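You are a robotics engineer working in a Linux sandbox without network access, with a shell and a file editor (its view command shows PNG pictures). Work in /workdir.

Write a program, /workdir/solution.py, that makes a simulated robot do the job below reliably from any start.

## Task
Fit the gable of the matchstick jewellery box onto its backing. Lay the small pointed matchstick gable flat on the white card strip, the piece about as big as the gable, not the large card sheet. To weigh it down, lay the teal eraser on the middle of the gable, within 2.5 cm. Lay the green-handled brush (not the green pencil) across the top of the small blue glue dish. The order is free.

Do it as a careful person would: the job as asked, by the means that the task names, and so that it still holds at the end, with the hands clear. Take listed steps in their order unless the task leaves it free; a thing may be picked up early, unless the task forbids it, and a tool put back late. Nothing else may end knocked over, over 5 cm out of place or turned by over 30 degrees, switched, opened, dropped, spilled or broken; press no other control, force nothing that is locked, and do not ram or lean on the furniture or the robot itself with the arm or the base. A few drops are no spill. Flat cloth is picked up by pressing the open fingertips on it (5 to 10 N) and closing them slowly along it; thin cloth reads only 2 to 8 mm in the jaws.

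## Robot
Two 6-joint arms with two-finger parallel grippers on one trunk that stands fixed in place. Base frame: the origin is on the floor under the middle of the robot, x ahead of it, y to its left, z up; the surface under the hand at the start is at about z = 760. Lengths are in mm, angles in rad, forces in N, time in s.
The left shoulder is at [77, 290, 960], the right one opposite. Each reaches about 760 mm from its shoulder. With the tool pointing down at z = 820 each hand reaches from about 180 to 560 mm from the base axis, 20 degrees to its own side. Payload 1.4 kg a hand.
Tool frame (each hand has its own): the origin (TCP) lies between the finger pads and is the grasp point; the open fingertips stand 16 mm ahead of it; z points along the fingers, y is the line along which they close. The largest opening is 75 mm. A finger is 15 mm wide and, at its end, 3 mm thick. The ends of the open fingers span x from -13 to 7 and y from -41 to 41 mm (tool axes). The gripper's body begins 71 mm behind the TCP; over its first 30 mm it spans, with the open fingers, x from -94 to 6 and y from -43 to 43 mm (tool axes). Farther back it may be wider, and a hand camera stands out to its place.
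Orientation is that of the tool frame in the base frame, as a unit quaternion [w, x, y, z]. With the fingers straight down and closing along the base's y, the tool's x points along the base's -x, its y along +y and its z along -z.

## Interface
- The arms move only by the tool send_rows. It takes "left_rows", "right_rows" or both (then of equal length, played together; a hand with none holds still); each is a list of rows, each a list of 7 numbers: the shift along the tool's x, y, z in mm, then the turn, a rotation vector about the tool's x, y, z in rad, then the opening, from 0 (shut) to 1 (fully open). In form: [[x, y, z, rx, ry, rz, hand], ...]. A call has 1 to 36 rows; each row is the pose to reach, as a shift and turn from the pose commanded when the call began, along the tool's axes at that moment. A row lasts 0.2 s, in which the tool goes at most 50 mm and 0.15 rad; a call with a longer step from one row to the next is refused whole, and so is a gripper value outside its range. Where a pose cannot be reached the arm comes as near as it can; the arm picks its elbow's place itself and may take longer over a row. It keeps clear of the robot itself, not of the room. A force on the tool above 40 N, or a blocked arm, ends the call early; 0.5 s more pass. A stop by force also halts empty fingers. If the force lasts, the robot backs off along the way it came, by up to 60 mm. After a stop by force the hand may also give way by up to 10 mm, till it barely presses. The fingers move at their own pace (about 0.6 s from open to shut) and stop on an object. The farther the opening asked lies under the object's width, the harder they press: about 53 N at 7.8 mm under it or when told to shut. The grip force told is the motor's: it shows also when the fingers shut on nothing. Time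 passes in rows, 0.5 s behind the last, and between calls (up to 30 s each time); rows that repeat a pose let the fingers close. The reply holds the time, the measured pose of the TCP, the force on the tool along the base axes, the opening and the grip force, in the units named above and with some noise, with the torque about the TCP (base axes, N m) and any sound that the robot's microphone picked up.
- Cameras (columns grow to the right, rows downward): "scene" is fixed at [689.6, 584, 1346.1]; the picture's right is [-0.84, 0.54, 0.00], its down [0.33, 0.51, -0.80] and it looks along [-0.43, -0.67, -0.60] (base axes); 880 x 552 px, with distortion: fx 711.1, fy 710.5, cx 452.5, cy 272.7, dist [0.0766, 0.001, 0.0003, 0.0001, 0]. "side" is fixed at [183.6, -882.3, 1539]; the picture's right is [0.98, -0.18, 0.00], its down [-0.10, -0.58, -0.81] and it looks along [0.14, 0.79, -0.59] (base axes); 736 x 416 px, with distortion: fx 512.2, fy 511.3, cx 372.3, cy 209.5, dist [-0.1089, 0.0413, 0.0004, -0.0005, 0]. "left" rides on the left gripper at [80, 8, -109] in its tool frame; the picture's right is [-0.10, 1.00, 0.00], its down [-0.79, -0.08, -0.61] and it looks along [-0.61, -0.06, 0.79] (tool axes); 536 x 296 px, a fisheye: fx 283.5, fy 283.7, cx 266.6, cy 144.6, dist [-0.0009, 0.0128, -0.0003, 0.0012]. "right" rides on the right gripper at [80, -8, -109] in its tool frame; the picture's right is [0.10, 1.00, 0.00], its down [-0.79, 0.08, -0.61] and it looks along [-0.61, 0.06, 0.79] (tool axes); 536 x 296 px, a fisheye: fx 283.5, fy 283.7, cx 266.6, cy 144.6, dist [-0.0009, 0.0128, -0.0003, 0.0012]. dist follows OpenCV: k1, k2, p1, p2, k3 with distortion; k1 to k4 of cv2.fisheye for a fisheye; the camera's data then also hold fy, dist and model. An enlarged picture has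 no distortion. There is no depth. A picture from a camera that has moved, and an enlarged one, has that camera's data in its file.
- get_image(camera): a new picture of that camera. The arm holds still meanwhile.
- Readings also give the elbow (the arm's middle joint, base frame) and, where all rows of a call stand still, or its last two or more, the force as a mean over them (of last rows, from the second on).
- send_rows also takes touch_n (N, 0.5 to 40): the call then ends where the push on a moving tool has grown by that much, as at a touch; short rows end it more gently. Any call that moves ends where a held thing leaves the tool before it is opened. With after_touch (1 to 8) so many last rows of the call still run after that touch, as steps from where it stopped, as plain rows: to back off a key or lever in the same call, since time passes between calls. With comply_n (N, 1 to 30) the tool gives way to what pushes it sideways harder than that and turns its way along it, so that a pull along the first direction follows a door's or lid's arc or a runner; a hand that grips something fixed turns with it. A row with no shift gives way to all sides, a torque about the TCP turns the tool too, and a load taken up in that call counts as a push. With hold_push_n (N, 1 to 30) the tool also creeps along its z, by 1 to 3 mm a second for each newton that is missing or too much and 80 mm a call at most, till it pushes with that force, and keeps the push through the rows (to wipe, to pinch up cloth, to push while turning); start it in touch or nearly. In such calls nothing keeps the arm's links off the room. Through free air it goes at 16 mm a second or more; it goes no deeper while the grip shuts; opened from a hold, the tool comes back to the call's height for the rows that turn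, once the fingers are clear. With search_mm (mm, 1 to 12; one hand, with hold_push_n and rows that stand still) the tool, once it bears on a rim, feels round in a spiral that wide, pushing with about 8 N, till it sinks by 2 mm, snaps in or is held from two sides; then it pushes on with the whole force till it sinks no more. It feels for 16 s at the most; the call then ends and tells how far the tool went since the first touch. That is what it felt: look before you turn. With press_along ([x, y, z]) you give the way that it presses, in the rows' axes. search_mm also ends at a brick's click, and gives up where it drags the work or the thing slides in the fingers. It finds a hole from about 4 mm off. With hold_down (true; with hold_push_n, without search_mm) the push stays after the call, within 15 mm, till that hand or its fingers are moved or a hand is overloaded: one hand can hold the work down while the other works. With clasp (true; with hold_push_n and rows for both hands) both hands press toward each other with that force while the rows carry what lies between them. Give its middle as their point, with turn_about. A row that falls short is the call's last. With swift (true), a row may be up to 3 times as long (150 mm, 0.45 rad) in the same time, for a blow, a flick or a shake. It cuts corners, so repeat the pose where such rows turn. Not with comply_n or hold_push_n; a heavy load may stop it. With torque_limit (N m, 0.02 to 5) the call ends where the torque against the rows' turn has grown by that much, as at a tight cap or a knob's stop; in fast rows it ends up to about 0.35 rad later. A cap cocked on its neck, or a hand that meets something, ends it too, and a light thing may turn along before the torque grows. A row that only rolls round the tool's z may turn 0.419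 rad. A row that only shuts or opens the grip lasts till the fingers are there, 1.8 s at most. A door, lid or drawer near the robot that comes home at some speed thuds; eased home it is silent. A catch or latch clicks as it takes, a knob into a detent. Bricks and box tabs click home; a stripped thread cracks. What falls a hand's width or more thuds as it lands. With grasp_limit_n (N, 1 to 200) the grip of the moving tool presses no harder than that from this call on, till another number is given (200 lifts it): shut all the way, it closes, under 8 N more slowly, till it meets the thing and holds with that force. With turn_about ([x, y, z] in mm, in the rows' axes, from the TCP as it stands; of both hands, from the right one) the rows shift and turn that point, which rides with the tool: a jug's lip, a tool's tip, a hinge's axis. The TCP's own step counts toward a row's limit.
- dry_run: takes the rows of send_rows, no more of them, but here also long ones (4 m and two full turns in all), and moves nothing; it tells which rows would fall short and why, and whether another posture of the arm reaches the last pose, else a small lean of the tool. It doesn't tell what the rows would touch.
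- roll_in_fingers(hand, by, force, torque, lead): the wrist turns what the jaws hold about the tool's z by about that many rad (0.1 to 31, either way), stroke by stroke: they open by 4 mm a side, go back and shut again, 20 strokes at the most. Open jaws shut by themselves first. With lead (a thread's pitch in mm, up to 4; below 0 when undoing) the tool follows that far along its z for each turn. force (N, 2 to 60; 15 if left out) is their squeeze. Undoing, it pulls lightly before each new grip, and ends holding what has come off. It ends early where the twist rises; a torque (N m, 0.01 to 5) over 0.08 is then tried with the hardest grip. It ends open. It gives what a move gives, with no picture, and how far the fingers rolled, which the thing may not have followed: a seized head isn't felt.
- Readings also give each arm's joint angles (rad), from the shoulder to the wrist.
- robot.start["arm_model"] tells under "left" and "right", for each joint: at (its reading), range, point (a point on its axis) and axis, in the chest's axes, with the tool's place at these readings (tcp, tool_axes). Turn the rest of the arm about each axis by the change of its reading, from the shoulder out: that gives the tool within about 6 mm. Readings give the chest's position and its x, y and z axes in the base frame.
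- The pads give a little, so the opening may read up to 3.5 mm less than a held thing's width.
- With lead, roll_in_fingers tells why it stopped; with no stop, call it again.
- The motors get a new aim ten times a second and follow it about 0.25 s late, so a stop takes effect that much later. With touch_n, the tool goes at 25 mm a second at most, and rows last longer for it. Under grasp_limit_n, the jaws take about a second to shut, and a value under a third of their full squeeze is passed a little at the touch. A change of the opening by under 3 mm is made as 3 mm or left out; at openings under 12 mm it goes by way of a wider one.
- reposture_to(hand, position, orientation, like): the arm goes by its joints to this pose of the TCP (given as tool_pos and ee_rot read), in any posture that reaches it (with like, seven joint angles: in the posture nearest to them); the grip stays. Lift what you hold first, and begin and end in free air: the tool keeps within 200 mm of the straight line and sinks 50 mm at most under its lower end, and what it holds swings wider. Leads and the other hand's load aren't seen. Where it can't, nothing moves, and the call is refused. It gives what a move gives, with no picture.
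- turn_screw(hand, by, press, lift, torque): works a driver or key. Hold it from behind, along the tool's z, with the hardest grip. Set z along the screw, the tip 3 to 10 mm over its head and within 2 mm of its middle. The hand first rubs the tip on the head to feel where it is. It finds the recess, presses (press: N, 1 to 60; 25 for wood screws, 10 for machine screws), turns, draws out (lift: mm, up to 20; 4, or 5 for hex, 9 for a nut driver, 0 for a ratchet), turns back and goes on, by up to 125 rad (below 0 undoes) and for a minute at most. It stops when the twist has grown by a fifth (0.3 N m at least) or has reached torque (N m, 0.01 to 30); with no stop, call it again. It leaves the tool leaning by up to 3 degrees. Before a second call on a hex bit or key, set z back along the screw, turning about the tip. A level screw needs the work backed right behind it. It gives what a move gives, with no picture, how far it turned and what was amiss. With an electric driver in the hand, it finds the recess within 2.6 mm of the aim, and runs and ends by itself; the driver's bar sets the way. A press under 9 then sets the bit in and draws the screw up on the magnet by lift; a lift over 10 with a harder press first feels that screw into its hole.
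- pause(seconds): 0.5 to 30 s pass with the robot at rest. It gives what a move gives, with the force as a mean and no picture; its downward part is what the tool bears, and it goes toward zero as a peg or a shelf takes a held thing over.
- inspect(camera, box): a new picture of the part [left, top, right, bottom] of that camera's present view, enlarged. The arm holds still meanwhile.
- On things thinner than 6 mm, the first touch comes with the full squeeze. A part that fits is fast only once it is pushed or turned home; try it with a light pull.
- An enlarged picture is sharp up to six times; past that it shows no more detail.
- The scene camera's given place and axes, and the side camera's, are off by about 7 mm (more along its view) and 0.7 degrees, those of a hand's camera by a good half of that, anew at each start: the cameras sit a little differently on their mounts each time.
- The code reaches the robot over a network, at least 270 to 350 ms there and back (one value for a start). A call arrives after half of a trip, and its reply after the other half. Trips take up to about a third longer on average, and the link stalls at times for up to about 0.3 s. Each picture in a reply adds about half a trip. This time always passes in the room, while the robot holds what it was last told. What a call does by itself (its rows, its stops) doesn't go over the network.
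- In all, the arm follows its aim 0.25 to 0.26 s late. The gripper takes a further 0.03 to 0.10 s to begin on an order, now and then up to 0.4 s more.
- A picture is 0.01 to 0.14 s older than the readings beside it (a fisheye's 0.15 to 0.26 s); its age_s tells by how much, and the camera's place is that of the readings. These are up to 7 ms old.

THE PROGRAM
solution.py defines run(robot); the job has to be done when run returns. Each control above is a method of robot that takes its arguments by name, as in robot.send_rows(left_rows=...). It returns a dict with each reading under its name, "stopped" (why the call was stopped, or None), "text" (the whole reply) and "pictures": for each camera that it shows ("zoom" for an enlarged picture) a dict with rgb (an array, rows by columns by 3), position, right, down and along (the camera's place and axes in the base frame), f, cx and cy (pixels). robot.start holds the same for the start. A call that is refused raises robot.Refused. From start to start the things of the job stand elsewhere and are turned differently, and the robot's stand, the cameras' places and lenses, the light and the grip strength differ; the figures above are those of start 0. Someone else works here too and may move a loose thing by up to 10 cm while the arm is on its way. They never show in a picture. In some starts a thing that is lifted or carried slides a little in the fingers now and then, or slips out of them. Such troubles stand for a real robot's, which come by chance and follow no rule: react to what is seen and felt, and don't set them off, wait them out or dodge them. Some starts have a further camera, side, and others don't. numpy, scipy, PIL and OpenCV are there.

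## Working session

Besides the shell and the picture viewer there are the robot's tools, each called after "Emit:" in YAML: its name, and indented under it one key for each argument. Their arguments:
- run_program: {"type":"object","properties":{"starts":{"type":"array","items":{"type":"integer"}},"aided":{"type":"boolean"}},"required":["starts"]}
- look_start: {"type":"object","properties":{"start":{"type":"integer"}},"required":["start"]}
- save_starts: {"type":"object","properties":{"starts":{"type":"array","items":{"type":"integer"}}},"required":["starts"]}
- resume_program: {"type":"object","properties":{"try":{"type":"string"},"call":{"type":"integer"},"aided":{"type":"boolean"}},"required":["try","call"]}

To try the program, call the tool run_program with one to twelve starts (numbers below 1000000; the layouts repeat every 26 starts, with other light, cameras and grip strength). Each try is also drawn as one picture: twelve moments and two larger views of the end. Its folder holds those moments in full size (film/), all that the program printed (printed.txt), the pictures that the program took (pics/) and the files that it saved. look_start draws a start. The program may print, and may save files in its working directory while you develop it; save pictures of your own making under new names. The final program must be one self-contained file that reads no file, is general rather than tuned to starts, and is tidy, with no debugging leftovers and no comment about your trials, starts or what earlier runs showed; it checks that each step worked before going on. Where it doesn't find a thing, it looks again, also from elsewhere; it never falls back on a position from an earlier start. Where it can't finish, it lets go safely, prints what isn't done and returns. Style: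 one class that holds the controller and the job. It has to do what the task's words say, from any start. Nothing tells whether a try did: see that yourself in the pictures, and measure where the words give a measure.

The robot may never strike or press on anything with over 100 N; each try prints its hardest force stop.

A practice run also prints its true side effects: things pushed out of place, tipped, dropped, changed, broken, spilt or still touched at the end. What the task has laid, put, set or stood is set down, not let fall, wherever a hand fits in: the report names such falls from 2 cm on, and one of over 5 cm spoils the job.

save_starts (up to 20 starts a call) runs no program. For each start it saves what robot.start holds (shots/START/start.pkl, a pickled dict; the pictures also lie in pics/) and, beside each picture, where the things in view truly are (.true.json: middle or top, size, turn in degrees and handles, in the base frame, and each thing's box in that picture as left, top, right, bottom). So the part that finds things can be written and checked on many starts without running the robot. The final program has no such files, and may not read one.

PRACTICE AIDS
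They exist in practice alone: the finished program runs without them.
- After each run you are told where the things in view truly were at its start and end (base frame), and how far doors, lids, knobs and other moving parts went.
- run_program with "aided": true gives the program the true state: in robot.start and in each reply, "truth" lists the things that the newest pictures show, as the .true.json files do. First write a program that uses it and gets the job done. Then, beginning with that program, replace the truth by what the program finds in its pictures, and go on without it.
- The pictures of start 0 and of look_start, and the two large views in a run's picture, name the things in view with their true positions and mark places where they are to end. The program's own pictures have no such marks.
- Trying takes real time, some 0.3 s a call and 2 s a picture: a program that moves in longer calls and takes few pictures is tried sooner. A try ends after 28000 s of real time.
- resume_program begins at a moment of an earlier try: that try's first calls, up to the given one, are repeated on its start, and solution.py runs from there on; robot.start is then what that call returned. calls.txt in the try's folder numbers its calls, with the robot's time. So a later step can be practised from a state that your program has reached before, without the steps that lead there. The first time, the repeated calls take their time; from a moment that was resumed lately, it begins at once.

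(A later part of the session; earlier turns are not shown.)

Emit:
run_program:
  starts: [68,70,72,73,74,76]

```text
start 68: the program ran to its end; ended at 302 s after 203 calls; force stops 0; side effects: none; picture: runs/017_start68/film.png
truly, at the start (base frame, mm): matchstick gable middle [289.0, 61.0, 762.0], turned -127.0 degrees; card strip middle [400.0, 150.0, 760.0], its own corners [[364.0, 164.0, 760.0], [369.0, 127.0, 760.0], [436.0, 135.0, 760.0], [432.0, 172.0, 760.0]], 100% lying open; eraser middle [433.0, 310.0, 766.0], turned -90.0 degrees; glue brush middle [341.0, -64.0, 764.0], turned -158.0 degrees; glue dish middle [544.0, -90.0, 773.0], turned 169.0 degrees; match middle [516.0, 351.0, 761.0], turned -66.0 degrees; match middle [530.0, 340.0, 761.0], turned -71.0 degrees; match middle [526.0, 356.0, 764.0], turned 33.0 degrees; match middle [556.0, 324.0, 761.0], turned -43.0 degrees; match middle [536.0, 368.0, 761.0], turned 113.0 degrees; match middle [521.0, 386.0, 761.0], turned -92.0 degrees; match middle [536.0, 373.0, 764.0], turned 7.0 degrees; long matchstick panel middle [588.0, 112.0, 763.0], turned -90.0 degrees; match middle [574.0, 340.0, 761.0], turned 106.0 degrees; match middle [587.0, 324.0, 761.0], turned -114.0 degrees; match middle [578.0, 347.0, 764.0], turned 84.0 degrees
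truly, at the end (base frame, mm): matchstick gable middle [391.0, 144.0, 762.0], turned -92.0 degrees; card strip middle [399.0, 145.0, 760.0], its own corners [[362.0, 155.0, 760.0], [370.0, 119.0, 760.0], [436.0, 134.0, 760.0], [428.0, 171.0, 760.0]], 100% lying open; eraser middle [392.0, 148.0, 774.0], turned -162.0 degrees; glue brush middle [554.0, -88.0, 790.0], turned -165.0 degrees; glue dish middle [544.0, -90.0, 773.0], turned 169.0 degrees; match middle [516.0, 351.0, 761.0], turned -66.0 degrees; match middle [526.0, 356.0, 764.0], turned 33.0 degrees; match middle [521.0, 386.0, 761.0], turned -92.0 degrees; match middle [530.0, 340.0, 761.0], turned -71.0 degrees; match middle [516.0, 426.0, 761.0], turned -88.0 degrees; match middle [536.0, 368.0, 761.0], turned 113.0 degrees; match middle [536.0, 373.0, 764.0], turned 7.0 degrees; match middle [533.0, 401.0, 761.0], turned -79.0 degrees; match middle [536.0, 415.0, 764.0], turned 65.0 degrees; match middle [535.0, 424.0, 764.0], turned 64.0 degrees; match middle [556.0, 324.0, 761.0], turned -43.0 degrees
eraser: the eraser is not in the fingers

start 70: the program ran to its end; ended at 270 s after 177 calls; force stops 0; side effects: none; picture: runs/017_start70/film.png
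truly, at the start (base frame, mm): matchstick gable middle [301.0, 118.0, 762.0], turned -80.0 degrees; card strip middle [400.0, 100.0, 760.0], its own corners [[364.0, 114.0, 760.0], [368.0, 77.0, 760.0], [436.0, 85.0, 760.0], [432.0, 122.0, 760.0]], 100% lying open; eraser middle [418.0, 265.0, 766.0], turned -90.0 degrees; glue brush middle [454.0, -54.0, 764.0], turned 86.0 degrees; glue dish middle [529.0, -181.0, 774.0], turned -111.0 degrees; match middle [516.0, 301.0, 761.0], turned -66.0 degrees; match middle [530.0, 290.0, 761.0], turned -71.0 degrees; match middle [526.0, 306.0, 764.0], turned 33.0 degrees; match middle [556.0, 274.0, 761.0], turned -43.0 degrees; match middle [521.0, 336.0, 761.0], turned -92.0 degrees; match middle [536.0, 318.0, 761.0], turned 113.0 degrees; match middle [536.0, 323.0, 764.0], turned 7.0 degrees; match middle [533.0, 351.0, 761.0], turned -79.0 degrees; match middle [574.0, 290.0, 761.0], turned 106.0 degrees; match middle [516.0, 376.0, 761.0], turned -88.0 degrees; match middle [552.0, 337.0, 761.0], turned 91.0 degrees
truly, at the end (base frame, mm): matchstick gable middle [401.0, 93.0, 762.0], turned -96.0 degrees; card strip middle [400.0, 100.0, 760.0], its own corners [[364.0, 114.0, 760.0], [369.0, 78.0, 760.0], [436.0, 85.0, 760.0], [432.0, 122.0, 760.0]], 100% lying open; eraser middle [404.0, 93.0, 769.0], turned -171.0 degrees; glue brush middle [537.0, -191.0, 791.0], turned 118.0 degrees; glue dish middle [529.0, -181.0, 774.0], turned -110.0 degrees; match middle [516.0, 301.0, 761.0], turned -66.0 degrees; match middle [516.0, 376.0, 761.0], turned -88.0 degrees; match middle [521.0, 336.0, 761.0], turned -92.0 degrees; match middle [526.0, 306.0, 764.0], turned 33.0 degrees; match middle [533.0, 351.0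, 761.0], turned -79.0 degrees; match middle [530.0, 290.0, 761.0], turned -71.0 degrees; match middle [536.0, 323.0, 764.0], turned 7.0 degrees; match middle [536.0, 318.0, 761.0], turned 113.0 degrees; match middle [536.0, 365.0, 764.0], turned 65.0 degrees; match middle [535.0, 374.0, 764.0], turned 64.0 degrees; match middle [544.0, 377.0, 761.0], turned 94.0 degrees
gable: the gable is no longer under the hand

start 72: the program ran to its end; ended at 268 s after 181 calls; force stops 0; side effects: none; picture: runs/017_start72/film.png
truly, at the start (base frame, mm): matchstick gable middle [304.0, 85.0, 762.0], turned -166.0 degrees; card strip middle [350.0, 150.0, 760.0], its own corners [[314.0, 164.0, 760.0], [319.0, 127.0, 760.0], [386.0, 135.0, 760.0], [382.0, 172.0, 760.0]], 100% lying open; eraser middle [365.0, 294.0, 766.0], turned -90.0 degrees; glue brush middle [307.0, -86.0, 764.0], turned 141.0 degrees; glue dish middle [486.0, -91.0, 773.0], turned 179.0 degrees; match middle [466.0, 351.0, 761.0], turned -66.0 degrees; match middle [480.0, 340.0, 761.0], turned -71.0 degrees; match middle [476.0, 356.0, 764.0], turned 33.0 degrees; match middle [506.0, 324.0, 761.0], turned -43.0 degrees; match middle [486.0, 368.0, 761.0], turned 113.0 degrees; match middle [486.0, 373.0, 764.0], turned 7.0 degrees; match middle [471.0, 386.0, 761.0], turned -92.0 degrees; long matchstick panel middle [538.0, 112.0, 763.0], turned -90.0 degrees; match middle [524.0, 340.0, 761.0], turned 106.0 degrees; match middle [537.0, 324.0, 761.0], turned -114.0 degrees; match middle [528.0, 347.0, 764.0], turned 84.0 degrees
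truly, at the end (base frame, mm): matchstick gable middle [346.0, 146.0, 762.0], turned -96.0 degrees; card strip middle [350.0, 150.0, 760.0], its own corners [[314.0, 165.0, 760.0], [319.0, 128.0, 760.0], [386.0, 136.0, 760.0], [382.0, 173.0, 760.0]], 100% lying open; eraser middle [352.0, 146.0, 769.0], turned -176.0 degrees; glue brush middle [490.0, -96.0, 790.0], turned 149.0 degrees; glue dish middle [486.0, -91.0, 773.0], turned 179.0 degrees; match middle [466.0, 351.0, 761.0], turned -66.0 degrees; match middle [476.0, 356.0, 764.0], turned 33.0 degrees; match middle [471.0, 386.0, 761.0], turned -92.0 degrees; match middle [480.0, 340.0, 761.0], turned -71.0 degrees; match middle [486.0, 373.0, 764.0], turned 7.0 degrees; match middle [466.0, 426.0, 761.0], turned -88.0 degrees; match middle [486.0, 368.0, 761.0], turned 113.0 degrees; match middle [483.0, 401.0, 761.0], turned -79.0 degrees; match middle [486.0, 415.0, 764.0], turned 65.0 degrees; match middle [485.0, 424.0, 764.0], turned 64.0 degrees; match middle [506.0, 324.0, 761.0], turned -43.0 degrees
brush: the brush is no longer under the hand

start 73: the program ran to its end; ended at 356 s after 240 calls; force stops 0; side effects: none; picture: runs/017_start73/film.png
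truly, at the start (base frame, mm): matchstick gable middle [268.0, -24.0, 762.0], turned 167.0 degrees; card strip middle [350.0, 100.0, 760.0], its own corners [[314.0, 114.0, 760.0], [318.0, 77.0, 760.0], [386.0, 85.0, 760.0], [382.0, 122.0, 760.0]], 100% lying open; eraser middle [409.0, 141.0, 766.0], turned -90.0 degrees; glue brush middle [364.0, -251.0, 764.0], turned 89.0 degrees; glue dish middle [506.0, -135.0, 773.0], turned 102.0 degrees; long matchstick panel middle [538.0, 62.0, 763.0], turned -90.0 degrees; match middle [466.0, 301.0, 761.0], turned -66.0 degrees; match middle [480.0, 290.0, 761.0], turned -71.0 degrees; match middle [506.0, 274.0, 761.0], turned -43.0 degrees; match middle [476.0, 306.0, 764.0], turned 33.0 degrees; match middle [486.0, 318.0, 761.0], turned 113.0 degrees; match middle [486.0, 323.0, 764.0], turned 7.0 degrees; match middle [471.0, 336.0, 761.0], turned -92.0 degrees; varnish brush middle [552.0, -344.0, 766.0], turned -4.0 degrees; tweezers middle [582.0, 263.0, 764.0], turned 93.0 degrees; match middle [483.0, 351.0, 761.0], turned -79.0 degrees
truly, at the end (base frame, mm): matchstick gable middle [338.0, 96.0, 762.0], turned -98.0 degrees; card strip middle [348.0, 100.0, 760.0], its own corners [[312.0, 115.0, 760.0], [316.0, 78.0, 760.0], [384.0, 84.0, 760.0], [380.0, 121.0, 760.0]], 100% lying open; eraser middle [346.0, 100.0, 769.0], turned 6.0 degrees; glue brush middle [501.0, -131.0, 790.0], turned 108.0 degrees; glue dish middle [506.0, -135.0, 773.0], turned 102.0 degrees; match middle [466.0, 376.0, 761.0], turned -88.0 degrees; match middle [466.0, 301.0, 761.0], turned -66.0 degrees; match middle [471.0, 336.0, 761.0], turned -92.0 degrees; match middle [476.0, 306.0, 764.0], turned 33.0 degrees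; match middle [483.0, 351.0, 761.0], turned -79.0 degrees; match middle [486.0, 323.0, 764.0], turned 7.0 degrees; match middle [486.0, 365.0, 764.0], turned 65.0 degrees; match middle [485.0, 374.0, 764.0], turned 64.0 degrees; match middle [486.0, 318.0, 761.0], turned 113.0 degrees; match middle [480.0, 290.0, 761.0], turned -71.0 degrees; match middle [494.0, 377.0, 761.0], turned 94.0 degrees
truly, parts that move: tweezer leg turns from 0 (shut) to 4 (open) degrees: -0 at the start, -0 to -0 on the way, -0 at the end; blue matchbox tray slides from 0 (shut) to 40 (open) mm: 0 at the start, 0 to 0 on the way, 0 at the end
brush: the brush is no longer under the hand
gable: the gable is not in the fingers
eraser: the eraser is not in the fingers

start 74: the program ran to its end; ended at 226 s after 162 calls; force stops 0; side effects: none; picture: runs/017_start74/film.png
truly, at the start (base frame, mm): matchstick gable middle [304.0, 1.0, 762.0], turned -51.0 degrees; card strip middle [400.0, 50.0, 760.0], its own corners [[364.0, 64.0, 760.0], [368.0, 27.0, 760.0], [436.0, 35.0, 760.0], [432.0, 72.0, 760.0]], 100% lying open; eraser middle [368.0, 137.0, 766.0], turned -90.0 degrees; glue brush middle [361.0, -193.0, 764.0], turned -3.0 degrees; glue dish middle [566.0, -165.0, 773.0], turned -118.0 degrees; match middle [516.0, 251.0, 761.0], turned -66.0 degrees; match middle [530.0, 240.0, 761.0], turned -71.0 degrees; long matchstick panel middle [588.0, 12.0, 763.0], turned -90.0 degrees; match middle [526.0, 256.0, 764.0], turned 33.0 degrees; match middle [556.0, 224.0, 761.0], turned -43.0 degrees; match middle [536.0, 268.0, 761.0], turned 113.0 degrees; match middle [521.0, 286.0, 761.0], turned -92.0 degrees; match middle [536.0, 273.0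, 764.0], turned 7.0 degrees; match middle [533.0, 301.0, 761.0], turned -79.0 degrees; match middle [580.0, 263.0, 761.0], turned -38.0 degrees; match middle [516.0, 326.0, 761.0], turned -88.0 degrees
truly, at the end (base frame, mm): matchstick gable middle [399.0, 56.0, 762.0], turned -93.0 degrees; card strip middle [400.0, 61.0, 760.0], its own corners [[363.0, 72.0, 760.0], [371.0, 36.0, 760.0], [437.0, 49.0, 760.0], [430.0, 86.0, 760.0]], 100% lying open; eraser middle [404.0, 61.0, 769.0], turned 10.0 degrees; glue brush middle [560.0, -167.0, 790.0], turned -1.0 degrees; glue dish middle [566.0, -165.0, 773.0], turned -118.0 degrees; match middle [516.0, 326.0, 761.0], turned -88.0 degrees; match middle [521.0, 286.0, 761.0], turned -92.0 degrees; match middle [516.0, 251.0, 761.0], turned -66.0 degrees; match middle [535.0, 324.0, 764.0], turned 64.0 degrees; match middle [536.0, 315.0, 764.0], turned 65.0 degrees; match middle [533.0, 301.0, 761.0], turned -79.0 degrees; match middle [526.0, 256.0, 764.0], turned 33.0 degrees; match middle [536.0, 273.0, 764.0], turned 7.0 degrees; match middle [544.0, 327.0, 761.0], turned 94.0 degrees; match middle [536.0, 268.0, 761.0], turned 113.0 degrees; matchbox middle [545.0, 395.0, 767.0], turned 8.0 degrees
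truly, parts that move: blue matchbox tray slides from 0 (shut) to 40 (open) mm: 0 at the start, 0 to 0 on the way, 0 at the end; green matchbox tray slides from 0 (shut) to 40 (open) mm: 0 at the start, 0 to 0 on the way, 0 at the end; purple matchbox tray slides from 0 (shut) to 40 (open) mm: 0 at the start, 0 to 0 on the way, 0 at the end; tweezer leg turns from 0 (shut) to 4 (open) degrees: -0 at the start, -0 to -0 on the way, -0 at the end

start 76: the program ran to its end; ended at 259 s after 182 calls; force stops 0; side effects: none; picture: runs/017_start76/film.png
truly, at the start (base frame, mm): matchstick gable middle [293.0, 46.0, 762.0], turned 84.0 degrees; card strip middle [400.0, 100.0, 760.0], its own corners [[364.0, 114.0, 760.0], [368.0, 78.0, 760.0], [436.0, 86.0, 760.0], [432.0, 122.0, 760.0]], 100% lying open; eraser middle [387.0, 250.0, 766.0], turned -90.0 degrees; glue brush middle [360.0, -123.0, 764.0], turned -128.0 degrees; glue dish middle [582.0, -135.0, 773.0], turned -109.0 degrees; match middle [516.0, 301.0, 761.0], turned -66.0 degrees; long matchstick panel middle [588.0, 62.0, 763.0], turned -90.0 degrees; match middle [530.0, 290.0, 761.0], turned -71.0 degrees; match middle [526.0, 306.0, 764.0], turned 33.0 degrees; match middle [556.0, 274.0, 761.0], turned -43.0 degrees; match middle [536.0, 319.0, 761.0], turned 113.0 degrees; varnish brush middle [602.0, -344.0, 766.0], turned -4.0 degrees; match middle [521.0, 336.0, 761.0], turned -92.0 degrees; match middle [536.0, 323.0, 764.0], turned 7.0 degrees; match middle [574.0, 290.0, 761.0], turned 106.0 degrees; match middle [587.0, 274.0, 761.0], turned -114.0 degrees
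truly, at the end (base frame, mm): matchstick gable middle [400.0, 108.0, 762.0], turned 85.0 degrees; card strip middle [402.0, 97.0, 760.0], its own corners [[365.0, 110.0, 760.0], [371.0, 74.0, 760.0], [439.0, 85.0, 760.0], [433.0, 121.0, 760.0]], 100% lying open; eraser middle [398.0, 104.0, 769.0], turned -174.0 degrees; glue brush middle [587.0, -134.0, 790.0], turned -137.0 degrees; glue dish middle [582.0, -135.0, 773.0], turned -109.0 degrees; match middle [516.0, 376.0, 761.0], turned -88.0 degrees; match middle [516.0, 301.0, 761.0], turned -66.0 degrees; match middle [521.0, 336.0, 761.0], turned -92.0 degrees; match middle [526.0, 306.0, 764.0], turned 33.0 degrees; match middle [533.0, 351.0, 761.0], turned -79.0 degrees; match middle [536.0, 323.0, 764.0], turned 7.0 degrees; match middle [530.0, 290.0, 761.0], turned -71.0 degrees; match middle [536.0, 365.0, 764.0], turned 65.0 degrees; match middle [535.0, 374.0, 764.0], turned 65.0 degrees; match middle [536.0, 319.0, 761.0], turned 113.0 degrees; match middle [544.0, 377.0, 761.0], turned 94.0 degrees
truly, parts that move: blue matchbox tray slides from 0 (shut) to 40 (open) mm: 0 at the start, 0 to 0 on the way, 0 at the end
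```

```bash
cd /workdir/dev; cat vis.py
```

```text
from itertools import product

import cv2
import numpy as np
from scipy import ndimage
from scipy.optimize import least_squares
from scipy.spatial.transform import Rotation

TABLE = 760.0
HUES = {'green': (130, 24), 'teal': (177, 17), 'blue': (214, 18), 'wood': (22, 36)}


def prism(outline, low, high):
    """Corners of an upright prism whose outline is mirrored about its x axis."""
    return np.array([(x, side * y, z) for x, y in outline for side in (1, -1) for z in (low, high)], float)


def ring(radius, z):
    turn = np.linspace(0, 2 * np.pi, 32, endpoint=False)
    return np.c_[radius * np.cos(turn), radius * np.sin(turn), np.full(32, z)]


# Each thing is a list of parts (colour layer, weight, convex body, bodies whose overlap is a hole),
# about its middle and over what it lies on. x points to the apex, the bristles, the bare rubber.
GABLE = prism([(-19.5, 34), (-12, 36), (-2, 30.5), (30.5, 0)], 1, 2.5)
SHAPES = {
    'gable': [('wood', 4, GABLE, []),
              ('red', 1, GABLE, [prism([(-30, 37), (-17, 36), (-7, 27.5), (24, 0)], 1, 2.5)])],
    'card': [('pale', 1, prism([(-34, 18.5), (34, 18.5)], 0, 0), [])],
    'eraser': [('teal', 3, prism([(-29.5, 11), (9, 11)], 1, 12), []),
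               ('pale', 1, prism([(9, 10.5), (31, 10.5)], 10, 12), [])],
    'brush': [('green', 4, prism([(-95, 2), (-40, 3.3), (10, 4), (46, 3.2)], 4, 4), []),
              ('green', 1, prism([(32, 3.5), (46, 3.2)], 4, 4), []),
              ('wood', 2, prism([(80, 3), (90, 3), (95, 1.5)], 4, 4), [])],
    'dish': [('blue', 1, np.r_[ring(34.5, 27), ring(30, 0)], [ring(33.5, 27), ring(30, 10)])],
}
# Middles of the gable's match heads, from the middle of its base.
HEADS = np.array([
    [6.47, 34.78], [9.72, 33.25], [12.08, 31.12], [15.69, 29.29], [18.6, 26.98], [20.65, 24.31],
    [23.28, 21.84], [26.12, 19.29], [28.57, 16.7], [31.74, 14.18], [34.56, 11.45], [37.31, 8.83],
    [39.98, 6.25], [44.1, 3.66], [47.78, 0.95], [43.87, -1.95], [40.23, -4.45], [37.5, -7.08],
    [34.58, -9.94], [32.3, -12.58], [29.4, -15.44], [27.16, -17.86], [24.9, -20.6], [22.06, -23.12],
    [19.09, -25.51], [16.38, -28.06], [12.13, -29.87], [9.68, -32.11], [5.66, -34.19]])
BASE_TO_MIDDLE = 19.5


def spin(yaw):
    return Rotation.from_euler('z', yaw, degrees=True).as_matrix()


def project(pic, points):
    """Pixel (column, row) of base-frame points in a picture."""
    offset = np.asarray(points, float) - pic['position']
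    x, y, z = (offset @ pic[axis] for axis in ('right', 'down', 'along'))
    k = pic.get('dist')
    if pic.get('model') == 'fisheye':
        r = np.maximum(np.hypot(x, y), 1e-9)
        t = np.arctan2(r, z)
        scale = t * np.polyval([*k[::-1], 1], t * t) / r
    else:
        z = np.maximum(z, 1e-3)
        r2 = np.minimum((x * x + y * y) / (z * z), 1.5)
        scale = (1 if k is None else np.polyval([k[4], k[1], k[0], 1], r2)) / z
    return np.stack([pic['cx'] + pic['f'] * x * scale, pic['cy'] + pic.get('fy', pic['f']) * y * scale], -1)


def layers_of(pic):
    """Soft masks of the things' colours, the log brightness and what the black robot leaves free."""
    if 'layers' in pic:
        return pic['layers']
    rgb = cv2.GaussianBlur(pic['rgb'].astype(np.float32), (0, 0), 0.6)
    level = np.percentile(rgb.mean(2), 70)
    lit = rgb[rgb.mean(2) > 0.6 * level][::7]
    rgb /= np.median(lit / lit.mean(1, keepdims=True), 0)
    hue, saturation, value = cv2.split(cv2.cvtColor(rgb, cv2.COLOR_RGB2HSV))
    vivid = np.clip((saturation * value / (value + 0.15 * level) - 0.12) / 0.18, 0, 1)
    layers = {name: vivid * np.clip((width - abs((hue - middle + 180) % 360 - 180)) / 8 + 0.5, 0, 1)
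              for name, (middle, width) in HUES.items()}
    r, g, b = cv2.split(rgb + 8)
    layers['red'] = np.clip(((r - g) / (r + g) - 0.5 * np.maximum(g - b, 0) / (g + b) - 0.12) / 0.3, 0, 1)
    black = ndimage.binary_opening((value < 0.36 * level) & (vivid < 0.5), iterations=2)
    layers['free'] = ~ndimage.binary_dilation(black, iterations=3)
    layers['grey'] = layers['free'] * (1 - cv2.dilate(vivid, np.ones((5, 5))))
    layers['pale'] = np.log(rgb.min(2) + 10)
    pic['layers'] = {name: layer.astype(np.float32) for name, layer in layers.items()}
    return pic['layers']


def slopes(image):
    return [cv2.Scharr(image, cv2.CV_32F, *order) / 32 for order in ((1, 0), (0, 1))]


def silhouette(part, yaw, eye, plane, radius, step):
    """A part as seen from eye, drawn on the level plane at that height over its support."""
    size = round((2 * radius + 1) * step * 2)

    def hull(points):
        points = points @ spin(yaw).T
        flat = eye[:2] + (points[:, :2] - eye[:2]) * (eye[2] - plane) / (eye[2] - points[:, 2:])
        corners = cv2.convexHull(np.int32((flat * 2 + size / 2 - 0.5) * 16))
        return cv2.fillConvexPoly(np.zeros((size, size), np.float32), corners, 1, shift=4)

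    mask = hull(part[2])
    if part[3]:
        mask *= 1 - np.prod([hull(hole) for hole in part[3]], 0)
    return cv2.resize(mask, (2 * radius + 1,) * 2, interpolation=cv2.INTER_AREA)


def match(pic, name, middle, span, yaws, step, support, unseen):
    """Best place of a thing within span of middle: (x, y, yaw) and a score of up to 1.

    Coloured parts score by their overlap, pale ones by how much of their outline is an edge.
    Parts that are hidden or outside the picture count as missing with the weight unseen.
    """
    parts = SHAPES[name]
    plane = parts[0][2][:, 2].max()
    radius = int((max(np.hypot(*part[2][:, :2].T).max() for part in parts) + 10 + plane) / step)
    reach = np.ceil(np.broadcast_to(span, 2) / step).astype(int)
    xs, ys = (middle[i] + step * np.arange(-reach[i] - radius, reach[i] + radius + 1) for i in (0, 1))
    grid = np.stack(np.broadcast_arrays(xs[None], ys[:, None], support + plane), -1)
    pixels = project(pic, grid).astype(np.float32)
    eye = pic['position'] - [middle[0], middle[1], support]
    blur = 0.35 * step * pic['f'] / np.linalg.norm(eye)

    def flat(layer, border=cv2.BORDER_CONSTANT):
        return cv2.remap(cv2.GaussianBlur(layers_of(pic)[layer], (0, 0), blur), pixels, None, cv2.INTER_LINEAR,
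                         borderMode=border)

    def overlap(image, stamp):
        return cv2.matchTemplate(image, stamp, cv2.TM_CCORR)

    free = flat('free')
    maps = {part[0]: flat(part[0]) * free for part in parts}
    if 'pale' in maps:
        grey = flat('grey')
        edges = slopes(cv2.GaussianBlur(flat('pale', cv2.BORDER_REPLICATE), (0, 0), 0.7))
        edges = [edge * grey / np.hypot(np.hypot(*edges), 0.012) for edge in edges]
    rim = cv2.getStructuringElement(cv2.MORPH_ELLIPSE, (2 * round(9 / step) + 1,) * 2)
    remote = np.add.outer(*(np.linspace(-1, 1, 2 * n + 1) ** 2 for n in reach[::-1]))
    results = []
    for yaw in yaws:
        gained = possible = 0
        for part in parts:
            mask = silhouette(part, yaw, eye, plane, radius, step)
            if part[0] == 'pale':
                outline = slopes(mask)
                length = np.hypot(*outline)
                seen = overlap(grey, length) / length.sum()
                score = sum(map(overlap, edges, outline)) / length.sum()
            else:
                seen = overlap(free, mask) / mask.sum()
                inside = overlap(maps[part[0]], mask) / mask.sum()
                around = overlap(maps[part[0]], cv2.dilate(mask, rim)) / mask.sum()
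                score = seen * 2 * inside / (seen + 2 * around - inside + 0.01)
            gained = gained + part[1] * score
            possible = possible + part[1] * (seen + unseen * (1 - seen))
        score = gained / possible
        merit = score - 0.03 * remote
        row, column = np.unravel_index(merit.argmax(), merit.shape)
        results.append((merit.max(), np.array([xs[column + radius], ys[row + radius], yaw]), score[row, column]))
    return max(results, key=lambda result: result[0])[1:]


def locate(pic, name, middle, span, yaw=None, support=TABLE, unseen=0.5):
    """Coarse, then fine search for a thing; yaw, if given, limits it to nearby turns."""
    period = {'dish': 1, 'card': 180}.get(name, 360)
    yaws, step = (np.arange(0, period, 6), 3) if yaw is None else (yaw + np.arange(-18, 19, 3), 1.5)
    place, _ = match(pic, name, middle, span, yaws[:period], step, support, unseen)
    return match(pic, name, place, 7, (place[2] + np.arange(-6, 6.1, 1))[:period], 1, support, unseen)


def head_pattern(blur):
    """Points round the gable's match heads, about its middle, and how red each looks at that blur."""
    step = max(0.3, blur / 2)
    grid = np.stack(np.meshgrid(np.arange(-10, 62, step), np.arange(-48, 48, step)), -1)
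    sticks = HEADS + [90, 0]
    sticks /= np.linalg.norm(sticks, axis=1, keepdims=True)
    offsets = grid[:, :, None] - HEADS
    along = np.clip((offsets * sticks).sum(-1), -1.4, 1.4)
    outside = np.linalg.norm(offsets - along[..., None] * sticks, axis=-1).min(-1) - 1.57
    red = ndimage.gaussian_filter(np.clip(0.5 - outside / step, 0, 1), blur / step)
    near = outside < 2.5 + 2.5 * blur
    return np.c_[grid[near] - [BASE_TO_MIDDLE, 0], np.zeros(near.sum())], red[near]


def fit_gable(pic, place, support=TABLE):
    """Position and axes of the gable's mid-plane from its match heads, the misfit and the share seen."""
    pose = np.array([0, 0, np.radians(place[2]) * 50, place[0], place[1], support + 1.6])

    def sample(image, points, pose):
        axes = Rotation.from_euler('zyx', pose[2::-1] / 50)
        return ndimage.map_coordinates(image, project(pic, axes.apply(points) + pose[3:]).T[::-1], order=1)

    for blur in (2, 1, 0.4):
        points, red = head_pattern(blur)
        pixels = 0.92 * blur * pic['f'] / np.linalg.norm(pose[3:] - pic['position'])
        image = cv2.GaussianBlur(layers_of(pic)['red'], (0, 0), pixels)
        free = sample(layers_of(pic)['free'], points, pose)
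        fit = least_squares(
            lambda shift: np.r_[(sample(image, points, pose + shift - 1) - red) * free, 0.02 * (shift - 1)],
            np.ones(6), diff_step=0.02, max_nfev=25)
        pose = pose + fit.x - 1
    axes = Rotation.from_euler('zyx', pose[2::-1] / 50).as_matrix()
    return pose[3:], axes, np.sqrt(2 * fit.cost / (free.sum() + 1)), free @ red / red.sum()


def handle_end(pic, place, support):
    """How far from the brush's supposed middle its green handle is seen to meet the ferrule."""
    along, across = np.meshgrid(np.arange(10, 85), np.arange(-5, 6))
    points = np.stack([along, across, np.full(along.shape, 4)], -1) @ spin(place[2]).T + [*place[:2], support]
    green = ndimage.map_coordinates(layers_of(pic)['green'], project(pic, points).T[::-1], order=1)
    return along[green.T > 0.5].max(initial=0)


def fingertip(image, guess, scale):
    """Pixel of the middle of a fingertip's end, near guess; scale is in pixels a mm."""
    left, top = np.maximum(guess - 16 * scale, 0).astype(int)
    window = image[top:int(guess[1] + 20 * scale), left:int(guess[0] + 16 * scale)]
    window = cv2.GaussianBlur(window.astype(np.float32), (0, 0), 0.7)
    dark, bright = np.percentile(window, [4, 70])
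    blobs = ndimage.label(ndimage.binary_opening(window < dark + 0.4 * (bright - dark)))[0]
    rows, columns = np.nonzero(blobs == 1 + np.bincount(blobs[-2], minlength=2)[1:].argmax())
    if not len(rows):
        return guess + 16 * scale
    end = rows < rows.min() + 1.5 * scale
    return np.array([left + columns[end].mean(), top + rows[end].mean()])


def hide(pic, name, place, support):
    """Mark the part of a picture that a thing covers, so that it counts as unseen in later searches."""
    corners = np.concatenate([part[2] for part in SHAPES[name]]) @ spin(place[2]).T + [*place[:2], support]
    cover = np.zeros(pic['rgb'].shape[:2], np.uint8)
    cv2.fillConvexPoly(cover, cv2.convexHull(np.int32(project(pic, corners))), 1)
    for layer in ('free', 'grey'):
        layers_of(pic)[layer] *= 1 - cv2.dilate(cover, np.ones((7, 7)))


def outline(name, place):
    """Points round a thing, seen from above."""
    corners = cv2.convexHull(np.concatenate([part[2][:, :2] for part in SHAPES[name]]).astype(np.float32))[:, 0]
    points = [np.linspace(a, b, int(np.linalg.norm(b - a) / 8) + 1, endpoint=False)
              for a, b in zip(corners, np.roll(corners, -1, 0))]
    return np.concatenate(points) @ spin(place[2])[:2, :2].T + place[:2]
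```

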